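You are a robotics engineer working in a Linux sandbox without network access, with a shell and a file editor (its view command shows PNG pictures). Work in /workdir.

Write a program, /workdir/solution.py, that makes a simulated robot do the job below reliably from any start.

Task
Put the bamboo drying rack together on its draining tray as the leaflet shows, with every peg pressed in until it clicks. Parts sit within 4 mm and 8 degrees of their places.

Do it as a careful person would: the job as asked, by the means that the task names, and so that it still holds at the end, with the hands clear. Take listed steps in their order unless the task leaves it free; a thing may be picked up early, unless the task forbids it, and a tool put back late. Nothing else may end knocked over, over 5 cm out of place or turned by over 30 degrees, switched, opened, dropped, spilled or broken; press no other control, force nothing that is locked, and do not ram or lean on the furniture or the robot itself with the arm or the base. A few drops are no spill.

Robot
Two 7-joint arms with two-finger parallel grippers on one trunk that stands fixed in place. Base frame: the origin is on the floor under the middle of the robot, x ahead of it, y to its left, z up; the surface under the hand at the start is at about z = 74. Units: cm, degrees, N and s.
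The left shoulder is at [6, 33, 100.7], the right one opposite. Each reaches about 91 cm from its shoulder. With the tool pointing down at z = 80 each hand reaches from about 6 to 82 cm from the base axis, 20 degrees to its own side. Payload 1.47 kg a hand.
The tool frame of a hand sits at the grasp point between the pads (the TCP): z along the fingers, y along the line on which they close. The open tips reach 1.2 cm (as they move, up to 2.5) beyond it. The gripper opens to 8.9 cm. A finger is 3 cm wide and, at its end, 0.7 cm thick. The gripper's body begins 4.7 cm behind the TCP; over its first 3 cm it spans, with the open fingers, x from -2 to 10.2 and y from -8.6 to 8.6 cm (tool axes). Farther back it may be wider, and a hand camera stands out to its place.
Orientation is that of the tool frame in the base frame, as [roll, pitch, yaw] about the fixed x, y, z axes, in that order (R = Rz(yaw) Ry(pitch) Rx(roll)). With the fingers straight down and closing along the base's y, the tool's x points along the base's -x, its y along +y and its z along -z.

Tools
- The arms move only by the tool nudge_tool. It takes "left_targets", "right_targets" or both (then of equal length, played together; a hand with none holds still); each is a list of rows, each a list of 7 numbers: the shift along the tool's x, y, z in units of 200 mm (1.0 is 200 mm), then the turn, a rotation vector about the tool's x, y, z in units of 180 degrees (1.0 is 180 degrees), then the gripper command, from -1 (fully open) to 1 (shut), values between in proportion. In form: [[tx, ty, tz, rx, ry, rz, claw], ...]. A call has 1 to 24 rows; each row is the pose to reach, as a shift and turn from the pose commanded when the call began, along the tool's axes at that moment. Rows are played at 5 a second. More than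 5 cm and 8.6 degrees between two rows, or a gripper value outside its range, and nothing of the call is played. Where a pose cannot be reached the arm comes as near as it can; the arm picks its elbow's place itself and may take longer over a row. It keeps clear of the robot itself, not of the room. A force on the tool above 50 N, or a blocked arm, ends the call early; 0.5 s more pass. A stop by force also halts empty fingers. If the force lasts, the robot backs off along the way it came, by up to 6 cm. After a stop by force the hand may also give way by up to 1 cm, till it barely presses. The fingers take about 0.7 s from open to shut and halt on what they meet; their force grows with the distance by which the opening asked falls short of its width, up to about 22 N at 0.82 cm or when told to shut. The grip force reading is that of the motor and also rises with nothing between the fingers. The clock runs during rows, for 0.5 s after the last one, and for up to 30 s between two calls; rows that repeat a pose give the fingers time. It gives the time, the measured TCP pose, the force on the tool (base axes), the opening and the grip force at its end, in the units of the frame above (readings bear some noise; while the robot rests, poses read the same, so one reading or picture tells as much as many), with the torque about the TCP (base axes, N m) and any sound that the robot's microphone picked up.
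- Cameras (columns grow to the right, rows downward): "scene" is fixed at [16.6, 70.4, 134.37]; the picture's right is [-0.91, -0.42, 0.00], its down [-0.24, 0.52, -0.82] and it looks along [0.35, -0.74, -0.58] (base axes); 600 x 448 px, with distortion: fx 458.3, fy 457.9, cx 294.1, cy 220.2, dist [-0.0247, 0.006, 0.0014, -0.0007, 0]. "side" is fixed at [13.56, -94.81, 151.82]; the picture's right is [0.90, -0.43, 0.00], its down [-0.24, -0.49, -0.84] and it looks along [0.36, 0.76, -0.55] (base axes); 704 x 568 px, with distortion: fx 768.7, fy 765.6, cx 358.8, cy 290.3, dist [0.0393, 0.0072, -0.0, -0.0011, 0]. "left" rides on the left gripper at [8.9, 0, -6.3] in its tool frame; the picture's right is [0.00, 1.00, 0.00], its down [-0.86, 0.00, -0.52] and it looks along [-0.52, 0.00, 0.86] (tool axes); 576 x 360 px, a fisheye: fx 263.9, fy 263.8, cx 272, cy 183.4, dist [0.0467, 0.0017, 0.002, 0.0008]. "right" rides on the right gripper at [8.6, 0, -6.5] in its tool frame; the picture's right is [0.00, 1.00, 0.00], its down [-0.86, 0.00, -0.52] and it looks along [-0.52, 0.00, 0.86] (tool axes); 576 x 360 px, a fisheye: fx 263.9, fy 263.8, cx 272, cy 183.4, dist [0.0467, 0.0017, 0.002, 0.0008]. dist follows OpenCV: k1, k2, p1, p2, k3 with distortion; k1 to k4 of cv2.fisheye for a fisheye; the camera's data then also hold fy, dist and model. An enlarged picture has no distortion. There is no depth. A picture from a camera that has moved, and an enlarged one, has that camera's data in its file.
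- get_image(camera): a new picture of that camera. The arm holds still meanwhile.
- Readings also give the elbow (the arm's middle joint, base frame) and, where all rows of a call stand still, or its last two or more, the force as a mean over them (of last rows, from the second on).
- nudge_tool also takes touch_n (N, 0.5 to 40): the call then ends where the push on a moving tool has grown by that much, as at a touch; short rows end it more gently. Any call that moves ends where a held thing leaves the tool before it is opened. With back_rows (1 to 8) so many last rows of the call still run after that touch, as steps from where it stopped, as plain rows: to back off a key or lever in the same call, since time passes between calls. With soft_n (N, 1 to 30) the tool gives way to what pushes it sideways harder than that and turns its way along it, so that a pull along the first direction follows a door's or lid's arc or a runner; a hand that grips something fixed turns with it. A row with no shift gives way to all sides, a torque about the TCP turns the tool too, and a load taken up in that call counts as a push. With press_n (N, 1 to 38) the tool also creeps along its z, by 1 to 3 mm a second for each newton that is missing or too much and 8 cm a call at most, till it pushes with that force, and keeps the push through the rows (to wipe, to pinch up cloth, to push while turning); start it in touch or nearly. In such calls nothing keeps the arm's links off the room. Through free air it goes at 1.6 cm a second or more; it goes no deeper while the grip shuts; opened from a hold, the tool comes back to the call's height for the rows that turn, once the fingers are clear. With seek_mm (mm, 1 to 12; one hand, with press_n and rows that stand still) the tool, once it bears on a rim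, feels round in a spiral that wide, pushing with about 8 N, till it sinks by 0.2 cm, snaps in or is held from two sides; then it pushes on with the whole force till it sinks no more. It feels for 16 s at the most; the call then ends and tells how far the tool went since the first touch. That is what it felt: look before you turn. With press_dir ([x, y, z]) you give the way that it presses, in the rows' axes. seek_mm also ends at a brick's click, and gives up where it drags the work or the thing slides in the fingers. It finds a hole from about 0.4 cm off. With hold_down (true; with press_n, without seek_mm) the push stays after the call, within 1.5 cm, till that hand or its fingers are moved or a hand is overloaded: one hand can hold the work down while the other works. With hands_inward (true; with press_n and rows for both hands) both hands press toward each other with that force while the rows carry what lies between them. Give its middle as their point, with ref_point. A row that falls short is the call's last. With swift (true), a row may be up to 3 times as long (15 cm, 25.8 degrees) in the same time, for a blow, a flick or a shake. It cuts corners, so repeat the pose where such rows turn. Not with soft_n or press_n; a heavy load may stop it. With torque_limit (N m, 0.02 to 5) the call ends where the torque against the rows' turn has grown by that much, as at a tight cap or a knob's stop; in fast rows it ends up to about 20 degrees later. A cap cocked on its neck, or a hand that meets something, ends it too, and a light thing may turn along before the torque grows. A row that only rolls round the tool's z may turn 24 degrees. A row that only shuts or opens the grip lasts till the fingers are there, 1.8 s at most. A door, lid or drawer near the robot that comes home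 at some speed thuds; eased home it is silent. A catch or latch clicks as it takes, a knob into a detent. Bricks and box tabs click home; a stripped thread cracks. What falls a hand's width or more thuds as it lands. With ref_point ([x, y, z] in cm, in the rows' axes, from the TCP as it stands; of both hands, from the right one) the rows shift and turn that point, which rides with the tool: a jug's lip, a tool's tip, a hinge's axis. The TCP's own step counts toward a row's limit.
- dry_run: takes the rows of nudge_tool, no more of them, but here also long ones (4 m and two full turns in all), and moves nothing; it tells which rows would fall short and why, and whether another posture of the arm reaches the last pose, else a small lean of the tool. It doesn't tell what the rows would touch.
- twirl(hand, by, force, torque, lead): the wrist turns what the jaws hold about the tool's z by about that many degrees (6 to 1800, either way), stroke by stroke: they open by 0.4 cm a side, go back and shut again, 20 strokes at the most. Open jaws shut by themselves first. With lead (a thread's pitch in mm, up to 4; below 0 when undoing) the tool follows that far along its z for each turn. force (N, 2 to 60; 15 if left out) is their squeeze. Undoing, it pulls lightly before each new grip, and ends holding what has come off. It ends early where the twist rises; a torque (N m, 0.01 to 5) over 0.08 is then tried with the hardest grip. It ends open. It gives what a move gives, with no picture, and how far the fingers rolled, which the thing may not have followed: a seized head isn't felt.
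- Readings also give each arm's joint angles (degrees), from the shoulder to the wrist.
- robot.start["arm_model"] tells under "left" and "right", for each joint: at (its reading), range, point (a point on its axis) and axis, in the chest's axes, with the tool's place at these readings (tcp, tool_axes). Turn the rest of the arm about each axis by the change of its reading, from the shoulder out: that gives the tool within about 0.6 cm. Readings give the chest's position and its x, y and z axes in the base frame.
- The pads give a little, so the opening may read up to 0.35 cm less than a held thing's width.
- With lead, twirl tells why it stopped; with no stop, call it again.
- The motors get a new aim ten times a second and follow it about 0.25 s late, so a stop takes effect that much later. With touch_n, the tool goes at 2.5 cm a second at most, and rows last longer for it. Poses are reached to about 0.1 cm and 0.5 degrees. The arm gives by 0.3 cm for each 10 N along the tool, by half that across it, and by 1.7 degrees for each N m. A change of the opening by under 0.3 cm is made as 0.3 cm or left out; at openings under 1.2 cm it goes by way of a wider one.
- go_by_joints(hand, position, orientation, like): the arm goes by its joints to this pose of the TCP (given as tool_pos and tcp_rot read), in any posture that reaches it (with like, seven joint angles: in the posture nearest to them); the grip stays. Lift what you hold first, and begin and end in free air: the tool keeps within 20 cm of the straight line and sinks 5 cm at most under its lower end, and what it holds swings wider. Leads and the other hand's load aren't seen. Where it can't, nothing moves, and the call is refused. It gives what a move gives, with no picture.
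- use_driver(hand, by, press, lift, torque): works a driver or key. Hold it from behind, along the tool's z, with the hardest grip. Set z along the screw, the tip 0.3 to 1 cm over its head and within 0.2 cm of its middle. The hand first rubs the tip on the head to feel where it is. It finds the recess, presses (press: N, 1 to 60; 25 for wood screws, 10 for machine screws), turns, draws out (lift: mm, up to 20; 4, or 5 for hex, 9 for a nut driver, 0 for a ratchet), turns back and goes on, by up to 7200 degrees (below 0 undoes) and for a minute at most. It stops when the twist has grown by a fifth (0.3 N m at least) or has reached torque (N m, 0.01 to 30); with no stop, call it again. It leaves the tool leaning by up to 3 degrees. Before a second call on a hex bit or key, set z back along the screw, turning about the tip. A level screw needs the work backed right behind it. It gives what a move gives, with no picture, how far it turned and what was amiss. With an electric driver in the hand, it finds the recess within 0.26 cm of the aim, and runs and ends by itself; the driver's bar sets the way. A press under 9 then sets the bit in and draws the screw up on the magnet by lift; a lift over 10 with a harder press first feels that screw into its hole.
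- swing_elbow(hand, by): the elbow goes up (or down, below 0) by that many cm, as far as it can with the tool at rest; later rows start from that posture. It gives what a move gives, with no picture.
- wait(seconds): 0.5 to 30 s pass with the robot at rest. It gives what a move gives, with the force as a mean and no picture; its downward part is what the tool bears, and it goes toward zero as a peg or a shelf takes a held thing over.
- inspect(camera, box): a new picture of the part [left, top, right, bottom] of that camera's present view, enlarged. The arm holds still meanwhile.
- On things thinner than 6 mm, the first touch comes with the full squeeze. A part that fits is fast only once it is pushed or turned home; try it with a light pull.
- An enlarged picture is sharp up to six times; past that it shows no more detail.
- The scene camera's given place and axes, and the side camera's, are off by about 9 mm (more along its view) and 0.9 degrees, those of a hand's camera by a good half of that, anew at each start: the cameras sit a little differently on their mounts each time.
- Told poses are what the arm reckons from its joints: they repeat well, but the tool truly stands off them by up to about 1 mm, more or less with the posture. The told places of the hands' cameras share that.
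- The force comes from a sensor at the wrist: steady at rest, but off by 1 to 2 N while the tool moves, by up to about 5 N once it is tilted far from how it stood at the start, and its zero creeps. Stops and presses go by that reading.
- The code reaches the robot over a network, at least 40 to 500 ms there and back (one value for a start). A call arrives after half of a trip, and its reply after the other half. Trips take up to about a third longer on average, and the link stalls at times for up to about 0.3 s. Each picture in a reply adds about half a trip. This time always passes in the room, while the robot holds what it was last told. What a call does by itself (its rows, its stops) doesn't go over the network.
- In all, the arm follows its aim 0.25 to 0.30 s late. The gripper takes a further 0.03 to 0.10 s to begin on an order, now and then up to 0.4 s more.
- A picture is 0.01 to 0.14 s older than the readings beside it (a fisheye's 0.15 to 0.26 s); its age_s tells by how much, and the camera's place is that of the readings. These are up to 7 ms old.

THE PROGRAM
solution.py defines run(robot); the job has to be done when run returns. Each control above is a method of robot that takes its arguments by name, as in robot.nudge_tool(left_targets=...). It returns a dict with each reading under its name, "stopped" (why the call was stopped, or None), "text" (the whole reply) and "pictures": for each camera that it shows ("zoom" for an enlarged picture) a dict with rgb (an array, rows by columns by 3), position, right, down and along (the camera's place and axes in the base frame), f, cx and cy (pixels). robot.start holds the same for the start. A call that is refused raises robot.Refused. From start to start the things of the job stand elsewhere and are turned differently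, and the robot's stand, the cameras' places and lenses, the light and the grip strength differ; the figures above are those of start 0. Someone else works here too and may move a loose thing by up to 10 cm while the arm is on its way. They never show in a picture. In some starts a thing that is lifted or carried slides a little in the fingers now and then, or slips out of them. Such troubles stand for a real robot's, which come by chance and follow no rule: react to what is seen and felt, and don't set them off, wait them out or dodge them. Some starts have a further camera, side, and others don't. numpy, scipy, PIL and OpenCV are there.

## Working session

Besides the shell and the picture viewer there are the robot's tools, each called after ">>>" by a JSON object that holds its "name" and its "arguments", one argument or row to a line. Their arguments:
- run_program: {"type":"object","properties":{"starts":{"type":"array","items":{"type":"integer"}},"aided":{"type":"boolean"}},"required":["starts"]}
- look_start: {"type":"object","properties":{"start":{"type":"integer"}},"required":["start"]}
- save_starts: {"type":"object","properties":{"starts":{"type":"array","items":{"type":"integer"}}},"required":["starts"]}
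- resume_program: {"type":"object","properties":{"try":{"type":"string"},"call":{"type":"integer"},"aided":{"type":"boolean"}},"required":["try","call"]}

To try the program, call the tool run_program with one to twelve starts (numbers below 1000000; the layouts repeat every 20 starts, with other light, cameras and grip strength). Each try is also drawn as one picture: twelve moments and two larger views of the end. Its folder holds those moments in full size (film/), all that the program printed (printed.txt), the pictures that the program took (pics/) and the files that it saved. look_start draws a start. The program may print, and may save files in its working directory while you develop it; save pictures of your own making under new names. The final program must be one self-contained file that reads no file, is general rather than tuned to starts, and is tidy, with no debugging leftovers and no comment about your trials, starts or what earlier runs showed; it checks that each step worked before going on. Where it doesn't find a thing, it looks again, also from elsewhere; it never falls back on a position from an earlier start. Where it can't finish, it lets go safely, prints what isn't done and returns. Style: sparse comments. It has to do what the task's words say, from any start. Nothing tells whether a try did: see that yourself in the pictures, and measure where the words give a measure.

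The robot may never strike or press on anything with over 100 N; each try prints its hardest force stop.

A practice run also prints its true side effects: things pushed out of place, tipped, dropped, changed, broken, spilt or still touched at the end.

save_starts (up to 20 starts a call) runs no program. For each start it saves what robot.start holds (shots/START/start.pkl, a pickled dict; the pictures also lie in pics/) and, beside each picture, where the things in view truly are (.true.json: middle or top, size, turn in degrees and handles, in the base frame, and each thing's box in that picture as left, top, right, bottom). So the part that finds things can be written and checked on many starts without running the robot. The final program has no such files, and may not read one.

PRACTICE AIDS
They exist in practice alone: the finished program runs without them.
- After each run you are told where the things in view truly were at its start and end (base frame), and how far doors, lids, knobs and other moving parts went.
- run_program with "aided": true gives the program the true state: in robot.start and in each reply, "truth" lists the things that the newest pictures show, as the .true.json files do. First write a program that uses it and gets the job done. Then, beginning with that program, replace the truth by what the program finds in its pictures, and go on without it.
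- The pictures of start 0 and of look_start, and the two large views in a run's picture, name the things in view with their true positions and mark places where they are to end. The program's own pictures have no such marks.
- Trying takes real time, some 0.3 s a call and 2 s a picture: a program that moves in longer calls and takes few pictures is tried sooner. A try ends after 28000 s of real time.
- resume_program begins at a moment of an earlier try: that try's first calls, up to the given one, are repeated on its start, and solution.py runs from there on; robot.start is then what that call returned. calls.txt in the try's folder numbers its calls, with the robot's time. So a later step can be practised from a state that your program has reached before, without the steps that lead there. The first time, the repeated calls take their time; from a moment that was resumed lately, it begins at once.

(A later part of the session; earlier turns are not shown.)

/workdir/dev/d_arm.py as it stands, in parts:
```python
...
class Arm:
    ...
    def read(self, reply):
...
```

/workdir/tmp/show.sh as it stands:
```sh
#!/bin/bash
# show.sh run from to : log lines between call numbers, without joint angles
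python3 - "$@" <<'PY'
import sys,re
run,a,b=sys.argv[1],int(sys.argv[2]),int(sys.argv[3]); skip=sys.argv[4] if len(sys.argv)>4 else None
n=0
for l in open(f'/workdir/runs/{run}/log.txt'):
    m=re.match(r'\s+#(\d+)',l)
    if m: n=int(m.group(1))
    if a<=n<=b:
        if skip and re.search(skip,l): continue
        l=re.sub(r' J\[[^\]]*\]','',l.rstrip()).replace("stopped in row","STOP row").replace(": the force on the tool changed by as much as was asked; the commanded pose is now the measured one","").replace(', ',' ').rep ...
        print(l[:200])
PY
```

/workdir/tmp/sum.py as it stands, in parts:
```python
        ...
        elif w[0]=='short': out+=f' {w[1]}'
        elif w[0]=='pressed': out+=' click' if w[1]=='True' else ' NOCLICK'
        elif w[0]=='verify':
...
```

>>> {"name": "run_program", "arguments": {
  "starts": [100,108,111,112],
  "aided": true
}}

```text
start 100: the program ran to its end; ended at 1819 s after 590 calls; force stops 0; side effects: none; picture: runs/014_start100/film.png
truly, at the start (base frame, cm): notched rail middle [38.6, -1.6, 75.6], turned -85.0 degrees; notched rail middle [45.3, 3.5, 75.6], turned -81.0 degrees; drilled slat middle [40.7, 29.5, 75.0], turned -1.0 degrees; drilled slat middle [46.4, 28.0, 75.0], turned -3.0 degrees; drilled slat middle [52.5, 25.6, 75.0], turned 4.0 degrees; drilled slat middle [57.8, 26.6, 75.0], turned 2.0 degrees; cup shelf middle [69.3, 24.1, 74.8], turned -84.0 degrees; chopstick cup middle [76.6, -10.1, 79.0], turned -35.0 degrees; bamboo peg middle [49.9, -25.7, 79.1], turned -81.0 degrees; bamboo peg middle [50.6, -30.2, 79.1], turned -81.0 degrees; bamboo peg middle [54.3, -25.0, 79.1], turned -81.0 degrees; bamboo peg middle [55.0, -29.5, 79.1], turned -81.0 degrees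; bamboo peg middle [58.6, -24.3, 79.1], turned -81.0 degrees; bamboo peg middle [59.3, -28.7, 79.1], turned -81.0 degrees; bamboo peg middle [62.9, -23.6, 79.1], turned -81.0 degrees; bamboo peg middle [63.7, -28.0, 79.1], turned -81.0 degrees
truly, at the end (base frame, cm): notched rail middle [66.1, 1.5, 76.0], turned -90.0 degrees; notched rail middle [54.1, 1.5, 76.0], turned -90.0 degrees; drilled slat middle [60.1, 3.2, 77.2], turned 90.0 degrees; drilled slat middle [60.2, -1.1, 77.2], turned 90.0 degrees; drilled slat middle [60.2, 12.1, 77.2], turned 90.0 degrees; drilled slat middle [60.2, 7.7, 77.2], turned 90.0 degrees; cup shelf middle [60.2, -7.3, 77.0], turned -90.0 degrees; chopstick cup middle [60.3, -7.3, 79.4], turned -65.0 degrees; bamboo peg middle [57.5, 9.7, 76.8], turned 59.0 degrees; bamboo peg middle [57.2, 12.1, 81.5], turned 71.0 degrees; bamboo peg middle [59.6, 4.4, 75.1], turned -77.0 degrees; bamboo peg middle [57.2, 7.7, 81.5], turned -14.0 degrees; bamboo peg middle [63.2, 12.1, 81.5], turned -47.0 degrees; bamboo peg middle [63.1, 3.2, 81.5], turned -37.0 degrees; bamboo peg middle [70.3, 10.4, 76.3], turned 82.0 degrees; bamboo peg middle [63.1, 7.7, 81.6], turned 23.0 degrees
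Not done: near peg of slat 3, far peg of slat 4, near peg of slat 4
real 2433s #28 far rail: part slipped out; #92 slat 2: part slipped out; #232 near peg of slat 1: part does not sit right; #235 near peg of slat 1: part is not where it was; #266 far peg of slat 2: part slipped out; #322 far peg of slat 2: part does not sit right; #416 near peg of slat 2: part does not sit right; #477 near peg of slat 3: art for it can be reached; #487 near peg of slat 3: part is not where it was; #488 near peg of slat 3: art for it can be reached; #500 near peg of slat 3: fingers did not close on the part; #506 near peg of slat 3: fingers did not close on the part; #512 near peg of slat

start 108: the program ran to its end; ended at 1297 s after 489 calls; force stops 0; side effects: none; picture: runs/014_start108/film.png
truly, at the start (base frame, cm): notched rail middle [50.7, -3.0, 75.6], turned 92.0 degrees; notched rail middle [55.9, -3.3, 75.6], turned -84.0 degrees; drilled slat middle [49.4, 27.3, 75.0], turned 1.0 degrees; drilled slat middle [55.4, 26.3, 75.0], turned 17.0 degrees; drilled slat middle [64.9, 28.4, 75.0], turned -15.0 degrees; drilled slat middle [71.5, 26.0, 75.0], turned 177.0 degrees; cup shelf middle [81.4, 26.5, 74.8], turned -166.0 degrees; chopstick cup middle [83.1, -21.2, 79.0], turned 27.0 degrees; bamboo peg middle [61.9, -23.6, 79.1], turned -69.0 degrees; bamboo peg middle [63.5, -27.8, 79.1], turned -69.0 degrees; bamboo peg middle [66.0, -22.0, 79.1], turned -69.0 degrees; bamboo peg middle [67.6, -26.2, 79.1], turned -69.0 degrees; bamboo peg middle [70.1, -20.4, 79.1], turned -69.0 degrees; bamboo peg middle [71.7, -24.6, 79.1], turned -69.0 degrees; bamboo peg middle [74.2, -18.8, 79.1], turned -69.0 degrees; bamboo peg middle [75.8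, -23.0, 79.1], turned -69.0 degrees
truly, at the end (base frame, cm): notched rail middle [64.1, 1.3, 76.0], turned -90.0 degrees; notched rail middle [76.1, 1.3, 76.0], turned -90.0 degrees; drilled slat middle [70.1, 3.1, 77.2], turned 90.0 degrees; drilled slat middle [70.2, 11.9, 77.2], turned 90.0 degrees; drilled slat middle [70.1, 7.6, 77.2], turned -90.0 degrees; drilled slat middle [70.0, -1.3, 77.2], turned 90.0 degrees; cup shelf middle [70.1, -7.4, 77.0], turned -90.0 degrees; chopstick cup middle [70.2, -7.5, 79.4], turned -3.0 degrees; bamboo peg middle [73.2, 11.9, 81.5], turned -1.0 degrees; bamboo peg middle [73.0, 7.5, 81.6], turned 20.0 degrees; bamboo peg middle [75.8, -1.1, 78.8], turned -85.0 degrees; bamboo peg middle [70.4, 7.0, 75.1], turned -77.0 degrees; bamboo peg middle [73.2, 3.1, 81.6], turned -22.0 degrees; bamboo peg middle [67.0, 3.1, 81.6], turned 20.0 degrees; bamboo peg middle [67.3, 11.9, 81.6], turned -12.0 degrees; bamboo peg middle [67.1, 7.6, 81.5], turned -51.0 degrees
Not done: far peg of slat 4, near peg of slat 4
real 1630s #95 slat 4: fingers met something; #98 slat 4: part is not where it was; #198 near peg of slat 1: part does not sit right; #384 far peg of slat 4: part does not sit right; #389 far peg of slat 4: fingers did not close on the part; #396 far peg of slat 4: fingers did not close on the part; #403 far peg of slat 4: fingers did not close on the part; #410 far peg of slat 4: fingers did not close on the part; #417 far peg of slat 4: fingers did not close on the part; #424 far peg of slat 4: fingers did not close on the part; #431 near peg of slat 4: fingers did not close on the part; #439 near peg

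start 111: the program ran to its end; ended at 1095 s after 445 calls; force stops 0; side effects: none; picture: runs/014_start111/film.png
truly, at the start (base frame, cm): notched rail middle [48.9, 3.8, 75.6], turned -91.0 degrees; notched rail middle [57.2, 2.7, 75.6], turned -91.0 degrees; drilled slat middle [50.4, 33.8, 75.0], turned -178.0 degrees; drilled slat middle [55.5, 29.3, 75.0], turned -9.0 degrees; drilled slat middle [61.6, 35.9, 75.0], turned -6.0 degrees; drilled slat middle [71.3, 32.3, 75.0], turned -9.0 degrees; cup shelf middle [79.9, 32.8, 74.8], turned -178.0 degrees; chopstick cup middle [75.9, -16.2, 79.0], turned 115.0 degrees; bamboo peg middle [48.9, -16.8, 79.1], turned -81.0 degrees; bamboo peg middle [49.6, -21.2, 79.1], turned -81.0 degrees; bamboo peg middle [53.3, -16.1, 79.1], turned -81.0 degrees; bamboo peg middle [54.0, -20.5, 79.1], turned -81.0 degrees; bamboo peg middle [57.6, -15.4, 79.1], turned -81.0 degrees; bamboo peg middle [58.3, -19.9, 79.1], turned -81.0 degrees; bamboo peg middle [62.0, -14.7, 79.1], turned -81.0 degrees; bamboo peg middle [62.7, -19.2, 79.1], turned -81.0 degrees
truly, at the end (base frame, cm): notched rail middle [76.3, 6.3, 76.0], turned -90.0 degrees; notched rail middle [64.2, 6.3, 76.0], turned -90.0 degrees; drilled slat middle [70.2, 3.7, 77.2], turned -90.0 degrees; drilled slat middle [70.2, 8.0, 77.2], turned -90.0 degrees; drilled slat middle [70.2, 16.9, 77.2], turned -90.0 degrees; drilled slat middle [70.2, 12.5, 77.2], turned -90.0 degrees; cup shelf middle [70.2, -2.5, 77.0], turned -90.0 degrees; chopstick cup middle [70.2, -2.5, 79.4], turned 135.0 degrees; bamboo peg middle [54.0, -16.6, 76.4], turned 47.0 degrees; bamboo peg middle [67.1, 8.0, 81.6], turned -92.0 degrees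; bamboo peg middle [73.2, 12.5, 81.6], turned 16.0 degrees; bamboo peg middle [73.1, 8.0, 81.6], turned -45.0 degrees; bamboo peg middle [73.2, 16.9, 81.6], turned -84.0 degrees; bamboo peg middle [70.2, 10.7, 75.1], turned 119.0 degrees; bamboo peg middle [67.2, 17.0, 81.6], turned -87.0 degrees; bamboo peg middle [67.2, 12.5, 81.5], turned 10.0 degrees
Not done: far peg of slat 4, near peg of slat 4
real 1400s #242 near peg of slat 2: part does not sit right; #347 near peg of slat 3: part does not go in; #383 far peg of slat 4: fingers did not close on the part; #389 far peg of slat 4: fingers did not close on the part; #392 far peg of slat 4: arm did not get there; #395 far peg of slat 4: part is not where it was; #398 far peg of slat 4: arm did not get there; #399 far peg of slat 4: arm did not get there; #405 far peg of slat 4: fingers did not close on the part; #408 near peg of slat 4: arm did not get there; #414 near peg of slat 4: fingers did not close on the part; #417 near peg of slat 4: par

start 112: the program ran to its end; ended at 1346 s after 547 calls; force stops 0; side effects: none; picture: runs/014_start112/film.png
truly, at the start (base frame, cm): notched rail middle [45.1, 6.3, 75.6], turned -90.0 degrees; notched rail middle [48.3, 7.4, 75.6], turned 89.0 degrees; drilled slat middle [41.5, 24.2, 75.0], turned -179.0 degrees; drilled slat middle [48.7, 31.6, 75.0], turned 5.0 degrees; drilled slat middle [56.7, 35.1, 75.0], turned -177.0 degrees; drilled slat middle [63.5, 35.4, 75.0], turned -10.0 degrees; cup shelf middle [80.2, 29.2, 74.8], turned -172.0 degrees; chopstick cup middle [68.2, -15.6, 79.0], turned 2.0 degrees; bamboo peg middle [47.9, -15.2, 79.1], turned -118.0 degrees; bamboo peg middle [45.8, -19.2, 79.1], turned -118.0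 degrees; bamboo peg middle [51.8, -17.3, 79.1], turned -118.0 degrees; bamboo peg middle [49.7, -21.2, 79.1], turned -118.0 degrees; bamboo peg middle [55.7, -19.3, 79.1], turned -118.0 degrees; bamboo peg middle [53.6, -23.3, 79.1], turned -118.0 degrees; bamboo peg middle [59.6, -21.4, 79.1], turned -118.0 degrees; bamboo peg middle [57.5, -25.4, 79.1], turned -118.0 degrees
truly, at the end (base frame, cm): notched rail middle [71.2, 6.4, 76.0], turned -90.0 degrees; notched rail middle [59.2, 6.4, 76.0], turned -90.0 degrees; drilled slat middle [65.2, 17.0, 77.2], turned -90.0 degrees; drilled slat middle [65.2, 8.2, 77.2], turned 90.0 degrees; drilled slat middle [65.1, 3.8, 77.2], turned -90.0 degrees; drilled slat middle [65.3, 12.6, 77.2], turned -90.0 degrees; cup shelf middle [65.2, -2.4, 77.0], turned -90.0 degrees; chopstick cup middle [65.3, -2.4, 79.4], turned 20.0 degrees; bamboo peg middle [65.6, 13.8, 75.1], turned 92.0 degrees; bamboo peg middle [45.4, -18.8, 76.4], turned -112.0 degrees; bamboo peg middle [68.3, 12.6, 81.5], turned -60.0 degrees; bamboo peg middle [62.0, 3.8, 81.6], turned 104.0 degrees; bamboo peg middle [68.3, 8.2, 81.6], turned -48.0 degrees; bamboo peg middle [62.1, 8.2, 81.6], turned -69.0 degrees; bamboo peg middle [62.2, 17.0, 81.5], turned -33.0 degrees; bamboo peg middle [68.2, 17.0, 81.5], turned -40.0 degrees
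Not done: far peg of slat 4
real 1804s #178 far peg of slat 1: part does not go in; #240 near peg of slat 1: part does not sit right; #423 far peg of slat 4: fingers did not close on the part; #429 far peg of slat 4: fingers did not close on the part; #435 far peg of slat 4: fingers did not close on the part; #441 far peg of slat 4: fingers did not close on the part; #447 far peg of slat 4: fingers did not close on the part; #453 far peg of slat 4: fingers did not close on the part; #460 far peg of slat 4: fingers did not close on the part; #467 near peg of slat 4: fingers did not close on the part; #473 near peg of slat 4: fingers
```

```bash
cd /workdir; python - <<'E'
s=open('tmp/sum.py').read()
s=s.replace("""out+=' click' if w[1]=='True' else ' NOCLICK'""","""out+=(' click' if w[1]=='True' else ' no')+'('+w[2]+')'
        elif w[0]=='SPOIL': out+=f' [S{w[1]}@{w[2]}]'""")
open('tmp/sum.py','w').write(s)
E
python tmp/sum.py 014_start100 014_start108 | cut -c1-330
```

```text
##### 014_start100
#20 frai R h.82~.68 lose:rail@L9 !!#28 part slipped out
#29 frai SEEK:rail found:rail[46.92 3.5 74.7 -72.84 63.43 -63.43] 0.9 L h.82~.87 h.86 0.02 v0.92/z-0.07/xy0.09
#47 nrai Lface1 h.97<L17 0.0,-0.0,0.0 t90> HANDOVER h.94<L18 -0.1,0.1,-0.0 t46> R h.89<L20 -0.0,-0.0,-0.1 t46> h.81~.82 0.09 v0.92/z-0.16/xy0.06
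#72 sla1 L h.99 h.91 0.01 v0.92/z0.09/xy0.09
#86 sla2 L h.92 lose:slat@L28 !!#92 part slipped out
#93 sla2 SEEK:slat SEEK:slat found:slat[48.08 21.48 77.1 -52.95 -100.66 83.12] 0.71 L lose:slat@L36 h.96 h.87 0.01 v0.9/z0.03/xy0.07
#120 sla3 SEEK:slat found:slat[47.88 21.37 76.98 -1.94 4.54 -58.02] 0.94 L h.98<L42 0.0,0.1,-0.1 t4> h.98 0.1 v0.89/z0.02/xy0.05
#137 sla4 L h.99 h.92 0.34 -0.0 v0.91/z0.07/xy0.06
#152 cupshe L h.97 h.88 0.01 v0.86/z0.01/xy0.06
#165 fpegsla1 R h.51~.49 h.16~.24 [S0.25@290] 1.04 no(0.03) 0.35 click(0.39)
#189 npegsla1 R h.62~.62 h.24~.32 [S0.35@291] 1.01 no(0.03) 0.85 no(0.03) h.00<L59 0.0,-0.3,0.1 t9>~.28(-0.01,-1.48,-0.01) [S0.35@185] 0.77 no(0.77) no(0.1) PRESS v0.42/z-0.28/xy0.54 !!#232 part does not sit right
#232 npegsla1 L lose:peg@L61 !!#235 part is not where it was
#235 npegsla1 SEEK:peg found:peg[55.89 9.81 77.75 -13.96 -46.26 -31.61] 0.71 R h.67~.67 h.06~.06 [S0.35@103] 0.96 click(0.95)
#260 fpegsla2 R h.77~.77 lose:peg@L69 !!#266 part slipped out
#267 fpegsla2 SEEK:peg found:peg[59.45 -28.67 79.15 0.0 0.0 -0.0] 0.99 R h.67~.67 h.39~.12 [S0.45@19] 0.97 no(0.01) 0.84 h.28~.13 [S0.45@138] 0.87 no(0.03) 0.71 no(-0.01) h.19<L76 -0.3,-0.0,0.2 t5>~.20 [S0.45@147] 0.74 no(0.02) 0.55 no(0.17) PRESS v0.26/z-1.07/xy0.80 lose:peg@L77 !!#322 part does not sit right
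#322 fpegsla2 SEEK:peg found:peg[69.99 10.32 76.55 155.09 -3.43 88.79] 0.99 R h.55~.64 h.48~.12 [S0.45@16] 0.96 no(0.02) 0.82 h.19~.13 [S0.45@18] 0.82 no(0.01) 0.23 click(0.42)
#359 npegsla2 R h.72~.72 h.29~.26 [S0.55@360] 0.98 no(0.03) 0.75 no(0.05) h.19<L87 -0.2,-0.2,0.3 t7>~.24 [S0.55@235] 0.73 no(0.11) -3.23 h.00<L88 -0.2,-0.4,0.4 t15>~.19(-0.01,0.23,0.01) [S0.55@84] 0.56 no(0.13) -3.68 h.00<L89 -0.3,-0.5,0.4 t26>~.24(-0.01,0.79,0.0) [S0.55@157] -0.44 no(1.57) PRESS v0.29/z0.00/xy0.25 lose:peg@L90 
#416 npegsla2 SEEK:peg found:peg[57.08 6.13 79.03 76.06 -129.35 22.47] 0.76 R h.76~.76 h.20~.20 [S0.55@351] 0.96 no(0.04) 0.79 no(0.02) h.12~.24 [S0.55@323] 0.81 no(0.02) 0.11 click(0.41)
#457 fpegsla3 R h.58~.65 h.32~.04 [S0.25@304] 1.0 no(0.02) 0.34 click(0.4)
#477 npegsla3 lose:peg@L99 lose:peg@L99 lose:peg@L99 !!#477part for it can be reached
#477 npegsla3 SEEK:peg found:peg[70.75 10.29 76.28 -1.66 -61.47 -2.8] 0.93 found:peg[59.45 4.37 75.32 -120.27 -13.69 -120.53] 0.91 found:peg[57.58 9.54 77.09 -9.24 -56.07 -17.16] 0.92 Lface1 !!#487 part is not where it was
#488 npegsla3 lose:peg@L103 lose:peg@L103 lose:peg@L103 !!#488part for it can be reached
#488 npegsla3 SEEK:peg found:peg[70.18 10.29 76.44 152.65 -3.85 92.45] 0.93 found:peg[69.76 10.52 77.34 154.82 -5.07 87.98] 0.84 found:peg[59.46 4.37 75.38 -121.18 -13.94 -119.55] 0.89 Lface1 !!#500 fingers did not close on the part
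#501 npegsla3 Lface1 !!#506 fingers did not close on the part
#507 npegsla3 Lface1 !!#512 fingers did not close on the part
#513 npegsla3 Lface1 !!#518 fingers did not close on the part
#519 fpegsla4 Lface1 !!#524 fingers did not close on the part
#525 fpegsla4 Lface1 !!#530 fingers did not close on the part
#531 fpegsla4 Lface1 !!#536 fingers did not close on the part
#537 fpegsla4 Lface1 !!#542 fingers did not close on the part
#543 fpegsla4 Lface1 !!#548 fingers did not close on the part
#549 fpegsla4 Lface1 !!#554 fingers did not close on the part
#555 fpegsla4 Lface1 !!#560 fingers did not close on the part
#561 npegsla4 Rface1 !!#563 arm did not get there
#563 npegsla4 Rface1 !!#564 arm did not get there
#564 npegsla4 Rface1 !!#565 arm did not get there
#565 npegsla4 Rface1 !!#566 arm did not get there
#566 npegsla4 Rface1 !!#567 arm did not get there
#567 npegsla4 Rface1 !!#568 arm did not get there
#568 npegsla4 Lface1 !!#574 fingers did not close on the part
#575 cup R h.74~.74 h.97 -0.02 v0.97/z-0.04/xy0.10
##### 014_start108
#21 frai L h.85 h.88 0.0 v0.92/z-0.04/xy0.10
#35 nrai L h.82~.68 h.77~.81 0.37 0.02 v0.92/z-0.03/xy0.07
#51 sla1 L h1.00 h.98 0.41 0.01 v0.95/z0.03/xy0.03
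#66 sla2 L h.98 h.98 0.02 v0.91/z-0.00/xy0.09
#79 sla3 L h1.00 h.98 0.0 v0.93/z0.03/xy0.06
#92 sla4 L !!#95 fingers met something
#96 sla4 L lose:slat@L29 !!#98 part is not where it was
#99 sla4 SEEK:slat found:slat[69.02 30.38 75.0 0.0 0.0 86.84] 0.99 L h.96 h.97 0.03 v0.91/z0.02/xy0.07
#116 cupshe L h.99 h.93 0.06 v0.96/z0.00/xy0.06
#137 fpegsla1 R h.88 h.60~.64 [S0.25@290] 1.05 no(0.05) 0.42 click(0.44)
#161 npegsla1 R h.56~.57 h.62~.58 [S0.35@291] 1.02 no(0.02) 0.84 no(0.02) h.08<L48 -0.4,-0.1,0.2 t12>~.28(0.02,0.76,-0.03) [S0.35@185] 0.83 no(0.03) -0.36 PRESS v0.24/z-0.11/xy0.19 lose:peg@L49 !!#198 part does not sit right
#198 npegsla1 SEEK:peg found:peg[70.66 7.11 75.39 -129.1 -13.81 -112.77] 0.74 R h.63~.64 h.77~.77 [S0.35@103] 1.0 no(0.03) 0.34 click(0.38)
#231 fpegsla2 R h.82~.86 h.72~.72 [S0.45@19] 1.07 no(0.03) 0.92 no(0.06) h.21<L60 -0.1,0.1,0.0 t4>~.44(-0.02,-0.29,0.04) [S0.45@138] 0.94 no(0.03) 0.31 click(0.39)
#266 npegsla2 R h.60~.64 h.54~.50 [S0.55@147] 1.01 no(0.03) 0.43 click(0.48)
#287 fpegsla3 R h.64~.65 h.43~.43 [S0.25@16] 1.0 no(0.03) 0.27 no(0.06)
#309 npegsla3 R h.73~.74 h.14~.13 [S0.35@18] 0.97 no(0.03) 0.75 no(0.02) h.17~.24 [S0.35@360] 0.78 no(0.03) 0.15 click(0.42)
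#342 fpegsla4 R h.68~.70 h.44~.44 [S0.45@235] 1.0 no(0.02) 0.83 no(0.04) h.23<L74 -0.3,-0.0,0.2 t10>~.27 [S0.45@84] 0.8 no(0.04) 0.31 no(0.32) PRESS v0.48/z0.87/xy0.63 !!#384 part does not sit right
#384 fpegsla4 R !!#389 fingers did not close on the part
#390 fpegsla4 L !!#396 fingers did not close on the part
#397 fpegsla4 R !!#403 fingers did not close on the part
#404 fpegsla4 L !!#410 fingers did not close on the part
#411 fpegsla4 R !!#417 fingers did not close on the part
#418 fpegsla4 L !!#424 fingers did not close on the part
#425 npegsla4 R !!#431 fingers did not close on the part
#432 npegsla4 L !!#439 fingers did not close on the part
#440 npegsla4 R !!#446 fingers did not close on the part
#447 npegsla4 L !!#453 fingers did not close on the part
#454 npegsla4 R !!#460 fingers did not close on the part
#461 npegsla4 L !!#467 fingers did not close on the part
#468 npegsla4 R lose:peg@L88 !!#471 part is not where it was
#471 cup SEEK:peg found:peg[87.44 6.57 81.93 -155.46 -18.05 -76.42] 0.86 R h.90 h.94 0.02 v1.0/z0.03/xy0.04
```

```bash
cd /workdir; tmp/show.sh 014_start100 494 501 'ob (tray|slat)'; tmp/show.sh 014_start100 561 563 'ob (tray|slat)'; tmp/show.sh 014_start108 298 307 'ob |held'; tmp/show.sh 014_start108 92 97 'ob (tray)'; for r in runs/014*; do echo $r $(grep -o 'w1\.[23][0-9]* g[0-9]*' $r/log.txt | head -1); done
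```

```text
  #494 t1462 l 14r  p[58.53 10.55 92.26] F[0.4 -0.3 -0.2] w8.88 g0
  #495 look 106 miss [0.04 -0.05 0.02]
   ob tray at [60.19 1.44 74.01] d[0.02 0.02 0.01 0.06 0.02 0.04] s0.83/3577
   ob peg at [70.14 10.3 76.44] d[-0.04 0.01 0.0 -0.09 0.0 -0.17] s0.88/43 TRUE-est[0.16 0.1 -0.14] tilt117
   ob peg at [68.6 10.43 77.34] d[-1.16 -0.09 0.0 -0.18 0.01 -1.3] s0.96/88 TRUE-est[1.7 -0.03 -1.04] tilt117
   turnabout peg 0.89 0.7
   found peg [59.46 4.37 75.38 -121.18 -13.94 -119.55] 0.89
 plan left peg [68.6 10.4 77.3] face1 c9.2 tips[0.4 0.0 -2.1] (5.9 14 ln2) o2.8
  #496 t1485 l 19r  p[67.49 10.52 89.11] F[0.2 -0.5 -0.3] w8.88 g0
  #497 look 107 miss [-0.02 -0.01 -0.08]
   ob tray at [60.15 1.37 74.02] d[-0.04 -0.08 0.02 -0.0 -0.03 0.03] s0.90/1021
   ob peg at [70.18 10.29 76.44] d[0.04 -0.01 -0.0 0.09 -0.0 0.18] s0.98/42 TRUE-est[0.12 0.11 -0.14] tilt117
   ob peg at [69.53 10.32 77.34] d[0.93 -0.11 -0.0 0.17 -0.01 1.29] s0.78/33 TRUE-est[0.77 0.08 -1.04] tilt117
   ob peg at [59.45 4.3 75.38] d[-0.02 -0.08 0.0 0.0 0.0 0.05] s0.91/36 TRUE-est[0.15 0.1 -0.28] tilt90
   turnabout peg 0.78 0.76
  #498 t1491 l 19r {'touch_n': 6} p[68.02 10.42 81.19] F[0.5 -0.3 -0.5] w2.76 g0
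  #499 t1493 l 2r  p[68.02 10.43 81.2] F[0.4 -0.3 -0.4] w0.0 g22
  #500 t1494 l 2r  p[68.02 10.43 81.2] F[0.4 -0.4 -0.5] w2.81 g0
TROUBLE in take: the fingers did not close on the part
  #501 t1496 l 4r  p[68.34 10.43 87.23] F[0.3 -0.3 -0.3] w2.81 g0
== near peg of slat 3
 plan left peg [69.5 10.3 77.3] face1 c12.0 tips[0.4 0.0 -2.1] (5.0 16 ln2) o2.8
  #561 t1692 l 5r  p[68.18 10.34 87.35] F[0.1 -0.2 -0.1] w2.81 g0
== near peg of slat 4
  #562 t1704 l 16r  p[37.98 42.04 105.97] F[0.2 -0.4 -0.1] w2.81 g0
 plan right peg [70.3 10.2 77.3] face1 c25.4 tips[0.6 0.0 -2.1] (2.2 -42 ln15) o2.1
  #563 t1708 r 21r  p[66.22 5.1 105.98] F[-0.8 0.5 0.3] w8.83 g0 right hand out of reach approached as far as the arm can: row 15 (row 15: the arm is stretched; short by 2.8 cm and 5.0 degrees)
TROUBLE in travel: the arm did not get there
== near peg of slat 4
 plan right peg [70.3 10.2 77.3] face1 c28.4 tips[0.6 0.0 -2.1] (2.2 -42 ln15) o2.1
  #298 t778 r 2r  p[73.17 3.01 85.89] F[-2.0 -1.7 9.5] w1.29 g26
  #299 t779 r 2r  p[73.13 2.97 85.88] F[-0.7 -0.7 11.8] w1.29 g26
  #300 t780 r 2r  p[73.14 2.98 85.87] F[-2.2 -1.4 16.8] w1.29 g25
   pressed False 0.03 [-2.2 -1.1 16.7] [0.01 0.06]
  #301 t782 r 2r  p[73.08 2.89 85.87] F[-0.1 -0.6 1.0] w1.29 g26
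  #302 t799 r 4r {'press_n': 8 'seek_mm': 5} p[73.38 3.01 85.17] F[0.1 1.7 6.8] w1.29 g26 the right tool went since the first touch: [0.25 0.1 -0.7]
   short 0.27 [0.25 0.09]
  #303 t800 r 2r  p[73.42 3.02 85.15] F[-2.5 -0.1 12.2] w1.29 g26
  #304 t802 r 2r  p[73.38 3.03 85.14] F[-0.7 -0.5 14.8] w1.29 g26
  #305 t803 r 2r  p[73.41 3.07 85.11] F[-0.7 -0.3 19.4] w1.29 g26
   pressed False 0.06 [-0.7 0.0 19.3] [0.28 0.15]
  #306 t804 r 2r  p[73.32 2.98 84.77] F[-0.5 1.5 4.1] w1.29 g26 heard: snap
  #307 t806 r 2r  p[73.32 2.97 84.8] F[0.1 -0.5 0.2] w2.89 g0
  #92 look 27 miss [-0.02 0.03 -0.0]
   ob tray at [70.19 1.24 74.03] d[0.0 0.03 0.03 0.04 0.01 0.02] s0.91/877
   verify slat 3 0.93 [0.06 -0.03 0.02 0.06 0.01 0.03]
== slat 4
 plan left slat [71.5 26.1 75.0] face0 c0.6 tips[1.5 0.0 -0.4] (6.7 -91 ln9) o3.3
  #93 t242 l 16r  p[71.62 29.38 84.84] F[0.2 0.0 0.5] w8.89 g0
  #94 look 28 miss [-0.01 -0.01 -0.03]
   ob shelf at [81.44 26.66 74.79] d[-0.01 0.07 -0.01 0.0 -0.0 0.05] s1.00/248 TRUE-est[-0.04 -0.16 0.01] tilt0
   ob slat at [71.52 26.11 75.0] d[0.03 0.03 -0.0 -0.0 0.0 -0.04] s0.99/192 TRUE-est[-0.02 -0.11 0.0] tilt0
  #95 t246 l 18r {'touch_n': 6} p[71.69 28.38 78.68] F[0.3 0.3 0.7] w3.31 g0 STOP row 16 (left hand): the force on the tool changed by as much as was asked; the commanded pose now lies on the row's li
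TROUBLE in take: the fingers met something
  #96 t248 l 4r  p[71.68 29.39 84.6] F[0.2 0.2 0.2] w3.31 g0
== slat 4
 plan left slat [71.5 26.1 75.0] face0 c3.6 tips[1.5 0.0 -0.4] (6.6 -91 ln9) o3.3
  #97 t250 l 6r  p[71.71 29.42 84.83] F[0.4 0.3 -0.1] w8.89 g0
runs/014_start100 w1.29 g28
runs/014_start108 w1.29 g26
runs/014_start111 w1.27 g28
runs/014_start112 w1.29 g28
```

```bash
cd /workdir; python tmp/sum.py 014_start111 014_start112 | cut -c1-230 | grep -v 'pegsla[123]'
```

```text
##### 014_start111
#21 frai L h.73<L9 -0.3,-0.2,-0.0 t0>~.56 h.91 -0.06 v0.96/z-0.27/xy0.07
#35 nrai L h.70<L13 -0.2,-0.1,0.0 t0>~.77 h.72~.77 -0.01 v0.96/z-0.01/xy0.03
#48 sla1 L h.99 h.88 -0.0 v0.99/z0.08/xy0.07
#62 sla2 L h1.00 h.91<L22 0.0,-0.3,-0.0 t0> 0.01 v1.0/z0.08/xy0.09
#75 sla3 L h.98 h.92 -0.03 v0.95/z0.03/xy0.03
#88 sla4 L h.97<L29 -0.2,-0.3,-0.0 t0> h.91 0.01 v0.99/z0.01/xy0.05
#101 cupshe L h1.00 h.96<L36 0.0,-0.3,-0.0 t0> 0.34 0.01 v0.99/z0.03/xy0.06
#373 fpegsla4 SEEK:peg found:peg[51.65 -18.63 76.97 100.9 -41.38 101.26] 0.9 Rface1 !!#383 fingers did not close on the part
#384 fpegsla4 Rface1 !!#389 fingers did not close on the part
#390 fpegsla4 Lface1 !!#392 arm did not get there
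#392 fpegsla4 Rface1 !!#395 part is not where it was
#396 fpegsla4 Lface1 !!#398 arm did not get there
#398 fpegsla4 Lface1 !!#399 arm did not get there
#399 fpegsla4 Rface1 !!#405 fingers did not close on the part
#406 npegsla4 Lface1 !!#408 arm did not get there
#408 npegsla4 Rface1 !!#414 fingers did not close on the part
#415 npegsla4 Rface1 !!#417 part is not where it was
#418 npegsla4 Lface1 !!#420 arm did not get there
#420 npegsla4 Lface1 !!#421 arm did not get there
#421 npegsla4 Rface1 !!#427 fingers did not close on the part
#428 npegsla4 Lface1 !!#430 arm did not get there
#430 cup R h.80~.80 h.60~.60 0.26 v1.0/z-0.01/xy0.03
##### 014_start112
#21 frai L h.87 h.86 -0.07 v0.99/z-0.03/xy0.08
#35 nrai L h.81~.70 h.77~.70 0.47 -0.03 v0.97/z0.06/xy0.06
#51 sla1 L h1.00 h.99 0.33 0.0 v1.0/z0.00/xy0.03
#67 sla2 L h1.00 h.94 -0.01 v0.99/z0.03/xy0.05
#80 sla3 L h1.00 h.95 0.02 v0.96/z0.07/xy0.02
#93 sla4 L h.99 h.96 -0.0 v0.96/z0.09/xy0.06
#106 cupshe L h.98 h.90 0.41 0.02 v0.92/z0.11/xy0.04
#417 fpegsla4 Lface1 !!#423 fingers did not close on the part
#424 fpegsla4 Lface1 !!#429 fingers did not close on the part
#430 fpegsla4 Lface1 !!#435 fingers did not close on the part
#436 fpegsla4 Lface1 !!#441 fingers did not close on the part
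#442 fpegsla4 Lface1 !!#447 fingers did not close on the part
#448 fpegsla4 Lface1 !!#453 fingers did not close on the part
#454 fpegsla4 Rface1 !!#460 fingers did not close on the part
#461 npegsla4 Lface1 !!#467 fingers did not close on the part
#468 npegsla4 Lface1 !!#473 fingers did not close on the part
#474 npegsla4 Lface1 !!#479 fingers did not close on the part
#480 npegsla4 Lface1 !!#485 fingers did not close on the part
#486 npegsla4 lose:peg@L85 lose:peg@L85 !!#486part for it can be reached
#487 npegsla4 SEEK:peg found:peg[62.86 29.36 75.49 16.93 -109.16 11.82] 0.97 found:peg[81.85 8.35 80.76 150.95 -46.25 57.51] 0.97 Lface1 lose:peg@L88 !!#493 part is not where it was
#494 npegsla4 SEEK:peg found:peg[62.67 30.09 74.64 29.03 -86.56 29.03] 0.98 Lface1 h.69<L92 -0.1,-0.0,0.1 t90>~.69 HANDOVER h.78<L93 -0.0,-0.1,0.1 t40>~.71 R h.64<L95 -0.1,-0.1,0.1 t40>~.74 h.48~.15 [S0.55@141] 0.95 no(0.03) 0.47 
#532 cup R h.79~.79 lose:peg@L99 h.75~.73 0.03 v1.0/z-0.02/xy0.14
```

```bash
cd /workdir; grep -h -B1 "left the tool" runs/01[0-4]*/log.txt | grep "left the" | sed 's/J\[[^]]*\]//; s/, / /g' | cut -c1-130; python tmp/sum.py 014_start111 014_start112 | cut -c1-330 | grep 'pegsla[123]' | grep -E '!!|SEEK|SET'; tmp/show.sh 014_start111 373 384 'ob (tray|slat)' | cut -c1-150
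```

```text
  #91 t203 r 16r  p[43.33 17.48 83.69] F[-0.1 -0.2 0.0] w0.0 g22  stopped in row 5 (right hand): the held thing left the tool; the
  #29 t94 r 11r  p[51.08 -7.91 86.15] F[-0.1 -0.6 -0.2] w0.0 g22  stopped in row 5 (right hand): the held thing left the tool; the
  #111 t262 l 16r  p[63.66 16.77 83.57] F[-0.2 0.5 0.4] w0.0 g22  stopped in row 6 (left hand): the held thing left the tool; the 
  #138 t318 l 15r  p[70.05 15.93 84.0] F[-0.5 0.4 0.7] w0.0 g21  stopped in row 5 (left hand): the held thing left the tool; the c
  #28 t96 r 14r  p[49.56 2.52 85.72] F[0.1 -0.1 -0.1] w0.0 g22  stopped in row 6 (right hand): the held thing left the tool; the c
  #92 t266 l 16r  p[50.94 17.8 82.22] F[-0.5 0.5 -0.5] w0.0 g20  stopped in row 10 (left hand): the held thing left the tool; the 
  #266 t795 r 19r  p[59.6 -25.45 87.99] F[0.4 0.5 -0.2] w0.0 g20  stopped in row 5 (right hand): the held thing left the tool; the
  #388 t918 r 2r  p[50.3 -17.2 79.5] F[0.7 0.3 0.7] w0.0 g23  stopped in row 2 (right hand): the held thing left the tool; the com
  #426 t1048 r 2r  p[51.66 -16.0 79.51] F[0.9 0.3 0.3] w0.0 g20  stopped in row 2 (right hand): the held thing left the tool; the 
#207 npegsla2 R h.90 h.41~.42 [S0.55@138] 1.04 no(0.03) 0.9 h.00<L52 -0.3,-0.1,0.1 t9>~.42(0.0,0.35,0.0) [S0.55@147] 0.92 no(0.03) -0.36 PRESS v0.21/z-0.42/xy0.26 lose:peg@L53 !!#242 part does not sit right
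#242 npegsla2 SEEK:peg found:peg[70.15 10.96 75.36 -110.12 -29.74 -110.38] 0.89 R h.78~.80 h.48~.41 [S0.55@16] 1.07 no(0.02) 0.49 click(0.48)
#291 npegsla3 R h.65~.84(-0.01,0.11,-0.01) h.40~.36 [S0.35@360] 0.92 no(0.04) 0.75 no(0.04) h.12<L65 -0.0,0.0,0.2 t2>~.10 [S0.35@235] 0.78 no(0.03) 0.62 no(0.02) h.20<L66 0.0,0.1,0.4 t1>~.32 [S0.35@84] 0.64 no(0.05) 0.49 no(0.0) h.33<L67 -0.0,0.0,0.4 t4>~.24 [S0.35@157] 0.55 no(0.03) 0.45 !!#347 part does not go in SET
#129 fpegsla1 R h.80~.80 h.69~.72 [S0.25@290] 1.01 no(0.05) 0.84 no(0.06) h.60<L41 -0.3,0.1,0.1 t6>~.22 [S0.25@291] 0.84 no(0.03) -3.29 h.32<L42 -0.4,-0.1,0.4 t19>~.40 [S0.25@185] 0.5 no(3.09) h.55<L43 -0.4,-0.1,0.9 t46>~.60 [S0.25@103] -1.0 !!#178 part does not go in SET
#203 npegsla1 R lose:peg@L48 h.64~.75 h.75~.46 [S0.35@138] 0.98 no(0.03) 0.77 no(0.05) h.45<L51 -0.3,-0.0,0.2 t7>~.25 [S0.35@147] 0.78 no(0.09) -0.59 PRESS v0.32/z-0.87/xy0.39 lose:peg@L52 !!#240 part does not sit right
#240 npegsla1 SEEK:peg found:peg[66.48 13.74 75.36 1.47 -95.87 1.33] 0.84 found:peg[67.52 13.7 79.78 -103.88 -1.11 -145.78] 0.81 R h.83~.83 h.14~.06 [S0.35@16] 1.04 no(0.03) 0.34 click(0.43)
  #373 t874 r 4r  p[63.56 7.54 91.38] F[0.5 0.1 -0.4] w8.88 g0
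== far peg of slat 4
 SEEK peg [50.6 -17.8 79.5]
  #374 t876 r 10r  p[49.16 -18.11 92.22] F[0.3 0.4 0.2] w8.88 g0
  #375 look 72 miss [-0.01 0.05 0.04]
  #376 t880 r 16r  p[51.44 -18.9 92.29] F[0.5 0.2 -0.3] w8.88 g0
  #377 look 73 miss [-0.03 0.04 0.1]
   turnabout peg 0.9 0.71
   found peg [51.65 -18.63 76.97 100.9 -41.38 101.26] 0.9
 plan right peg [51.7 -18.6 77.0] face1 c5.3 tips[-0.3 0.0 -2.1] (25.5 -64 ln0) o2.8
  #378 t897 r 13r  p[50.7 -17.89 92.25] F[0.8 -0.1 0.1] w8.88 g0
  #379 t900 r 12r  p[50.14 -17.16 87.1] F[0.7 0.2 -0.5] w8.88 g0
  #380 look 74 miss [0.01 -0.02 0.01]
   ob peg at [51.65 -18.77 76.97] d[-0.0 -0.14 -0.0 0.0 -0.0 -0.06] s0.77/74 TRUE-est[0.05 -0.03 -0.57] tilt90
   turnabout peg 0.77 0.68
  #381 t904 r 18r {'touch_n': 6} p[50.16 -17.32 79.14] F[0.8 0.4 -0.3] w2.73 g0
  #382 t906 r 2r  p[50.32 -17.26 79.49] F[-0.3 0.7 6.2] w0.0 g22
  #383 t908 r 2r  p[50.31 -17.26 79.52] F[0.6 0.2 -0.4] w2.81 g0
TROUBLE in take: the fingers did not close on the part
  #384 t909 r 4r  p[50.1 -17.26 85.16] F[0.7 0.2 -0.4] w2.81 g0
== far peg of slat 4
 plan right peg [51.7 -18.8 77.0] face1 c8.3 tips[-0.3 0.0 -2.1] (25.6 -64 ln0) o2.8
```

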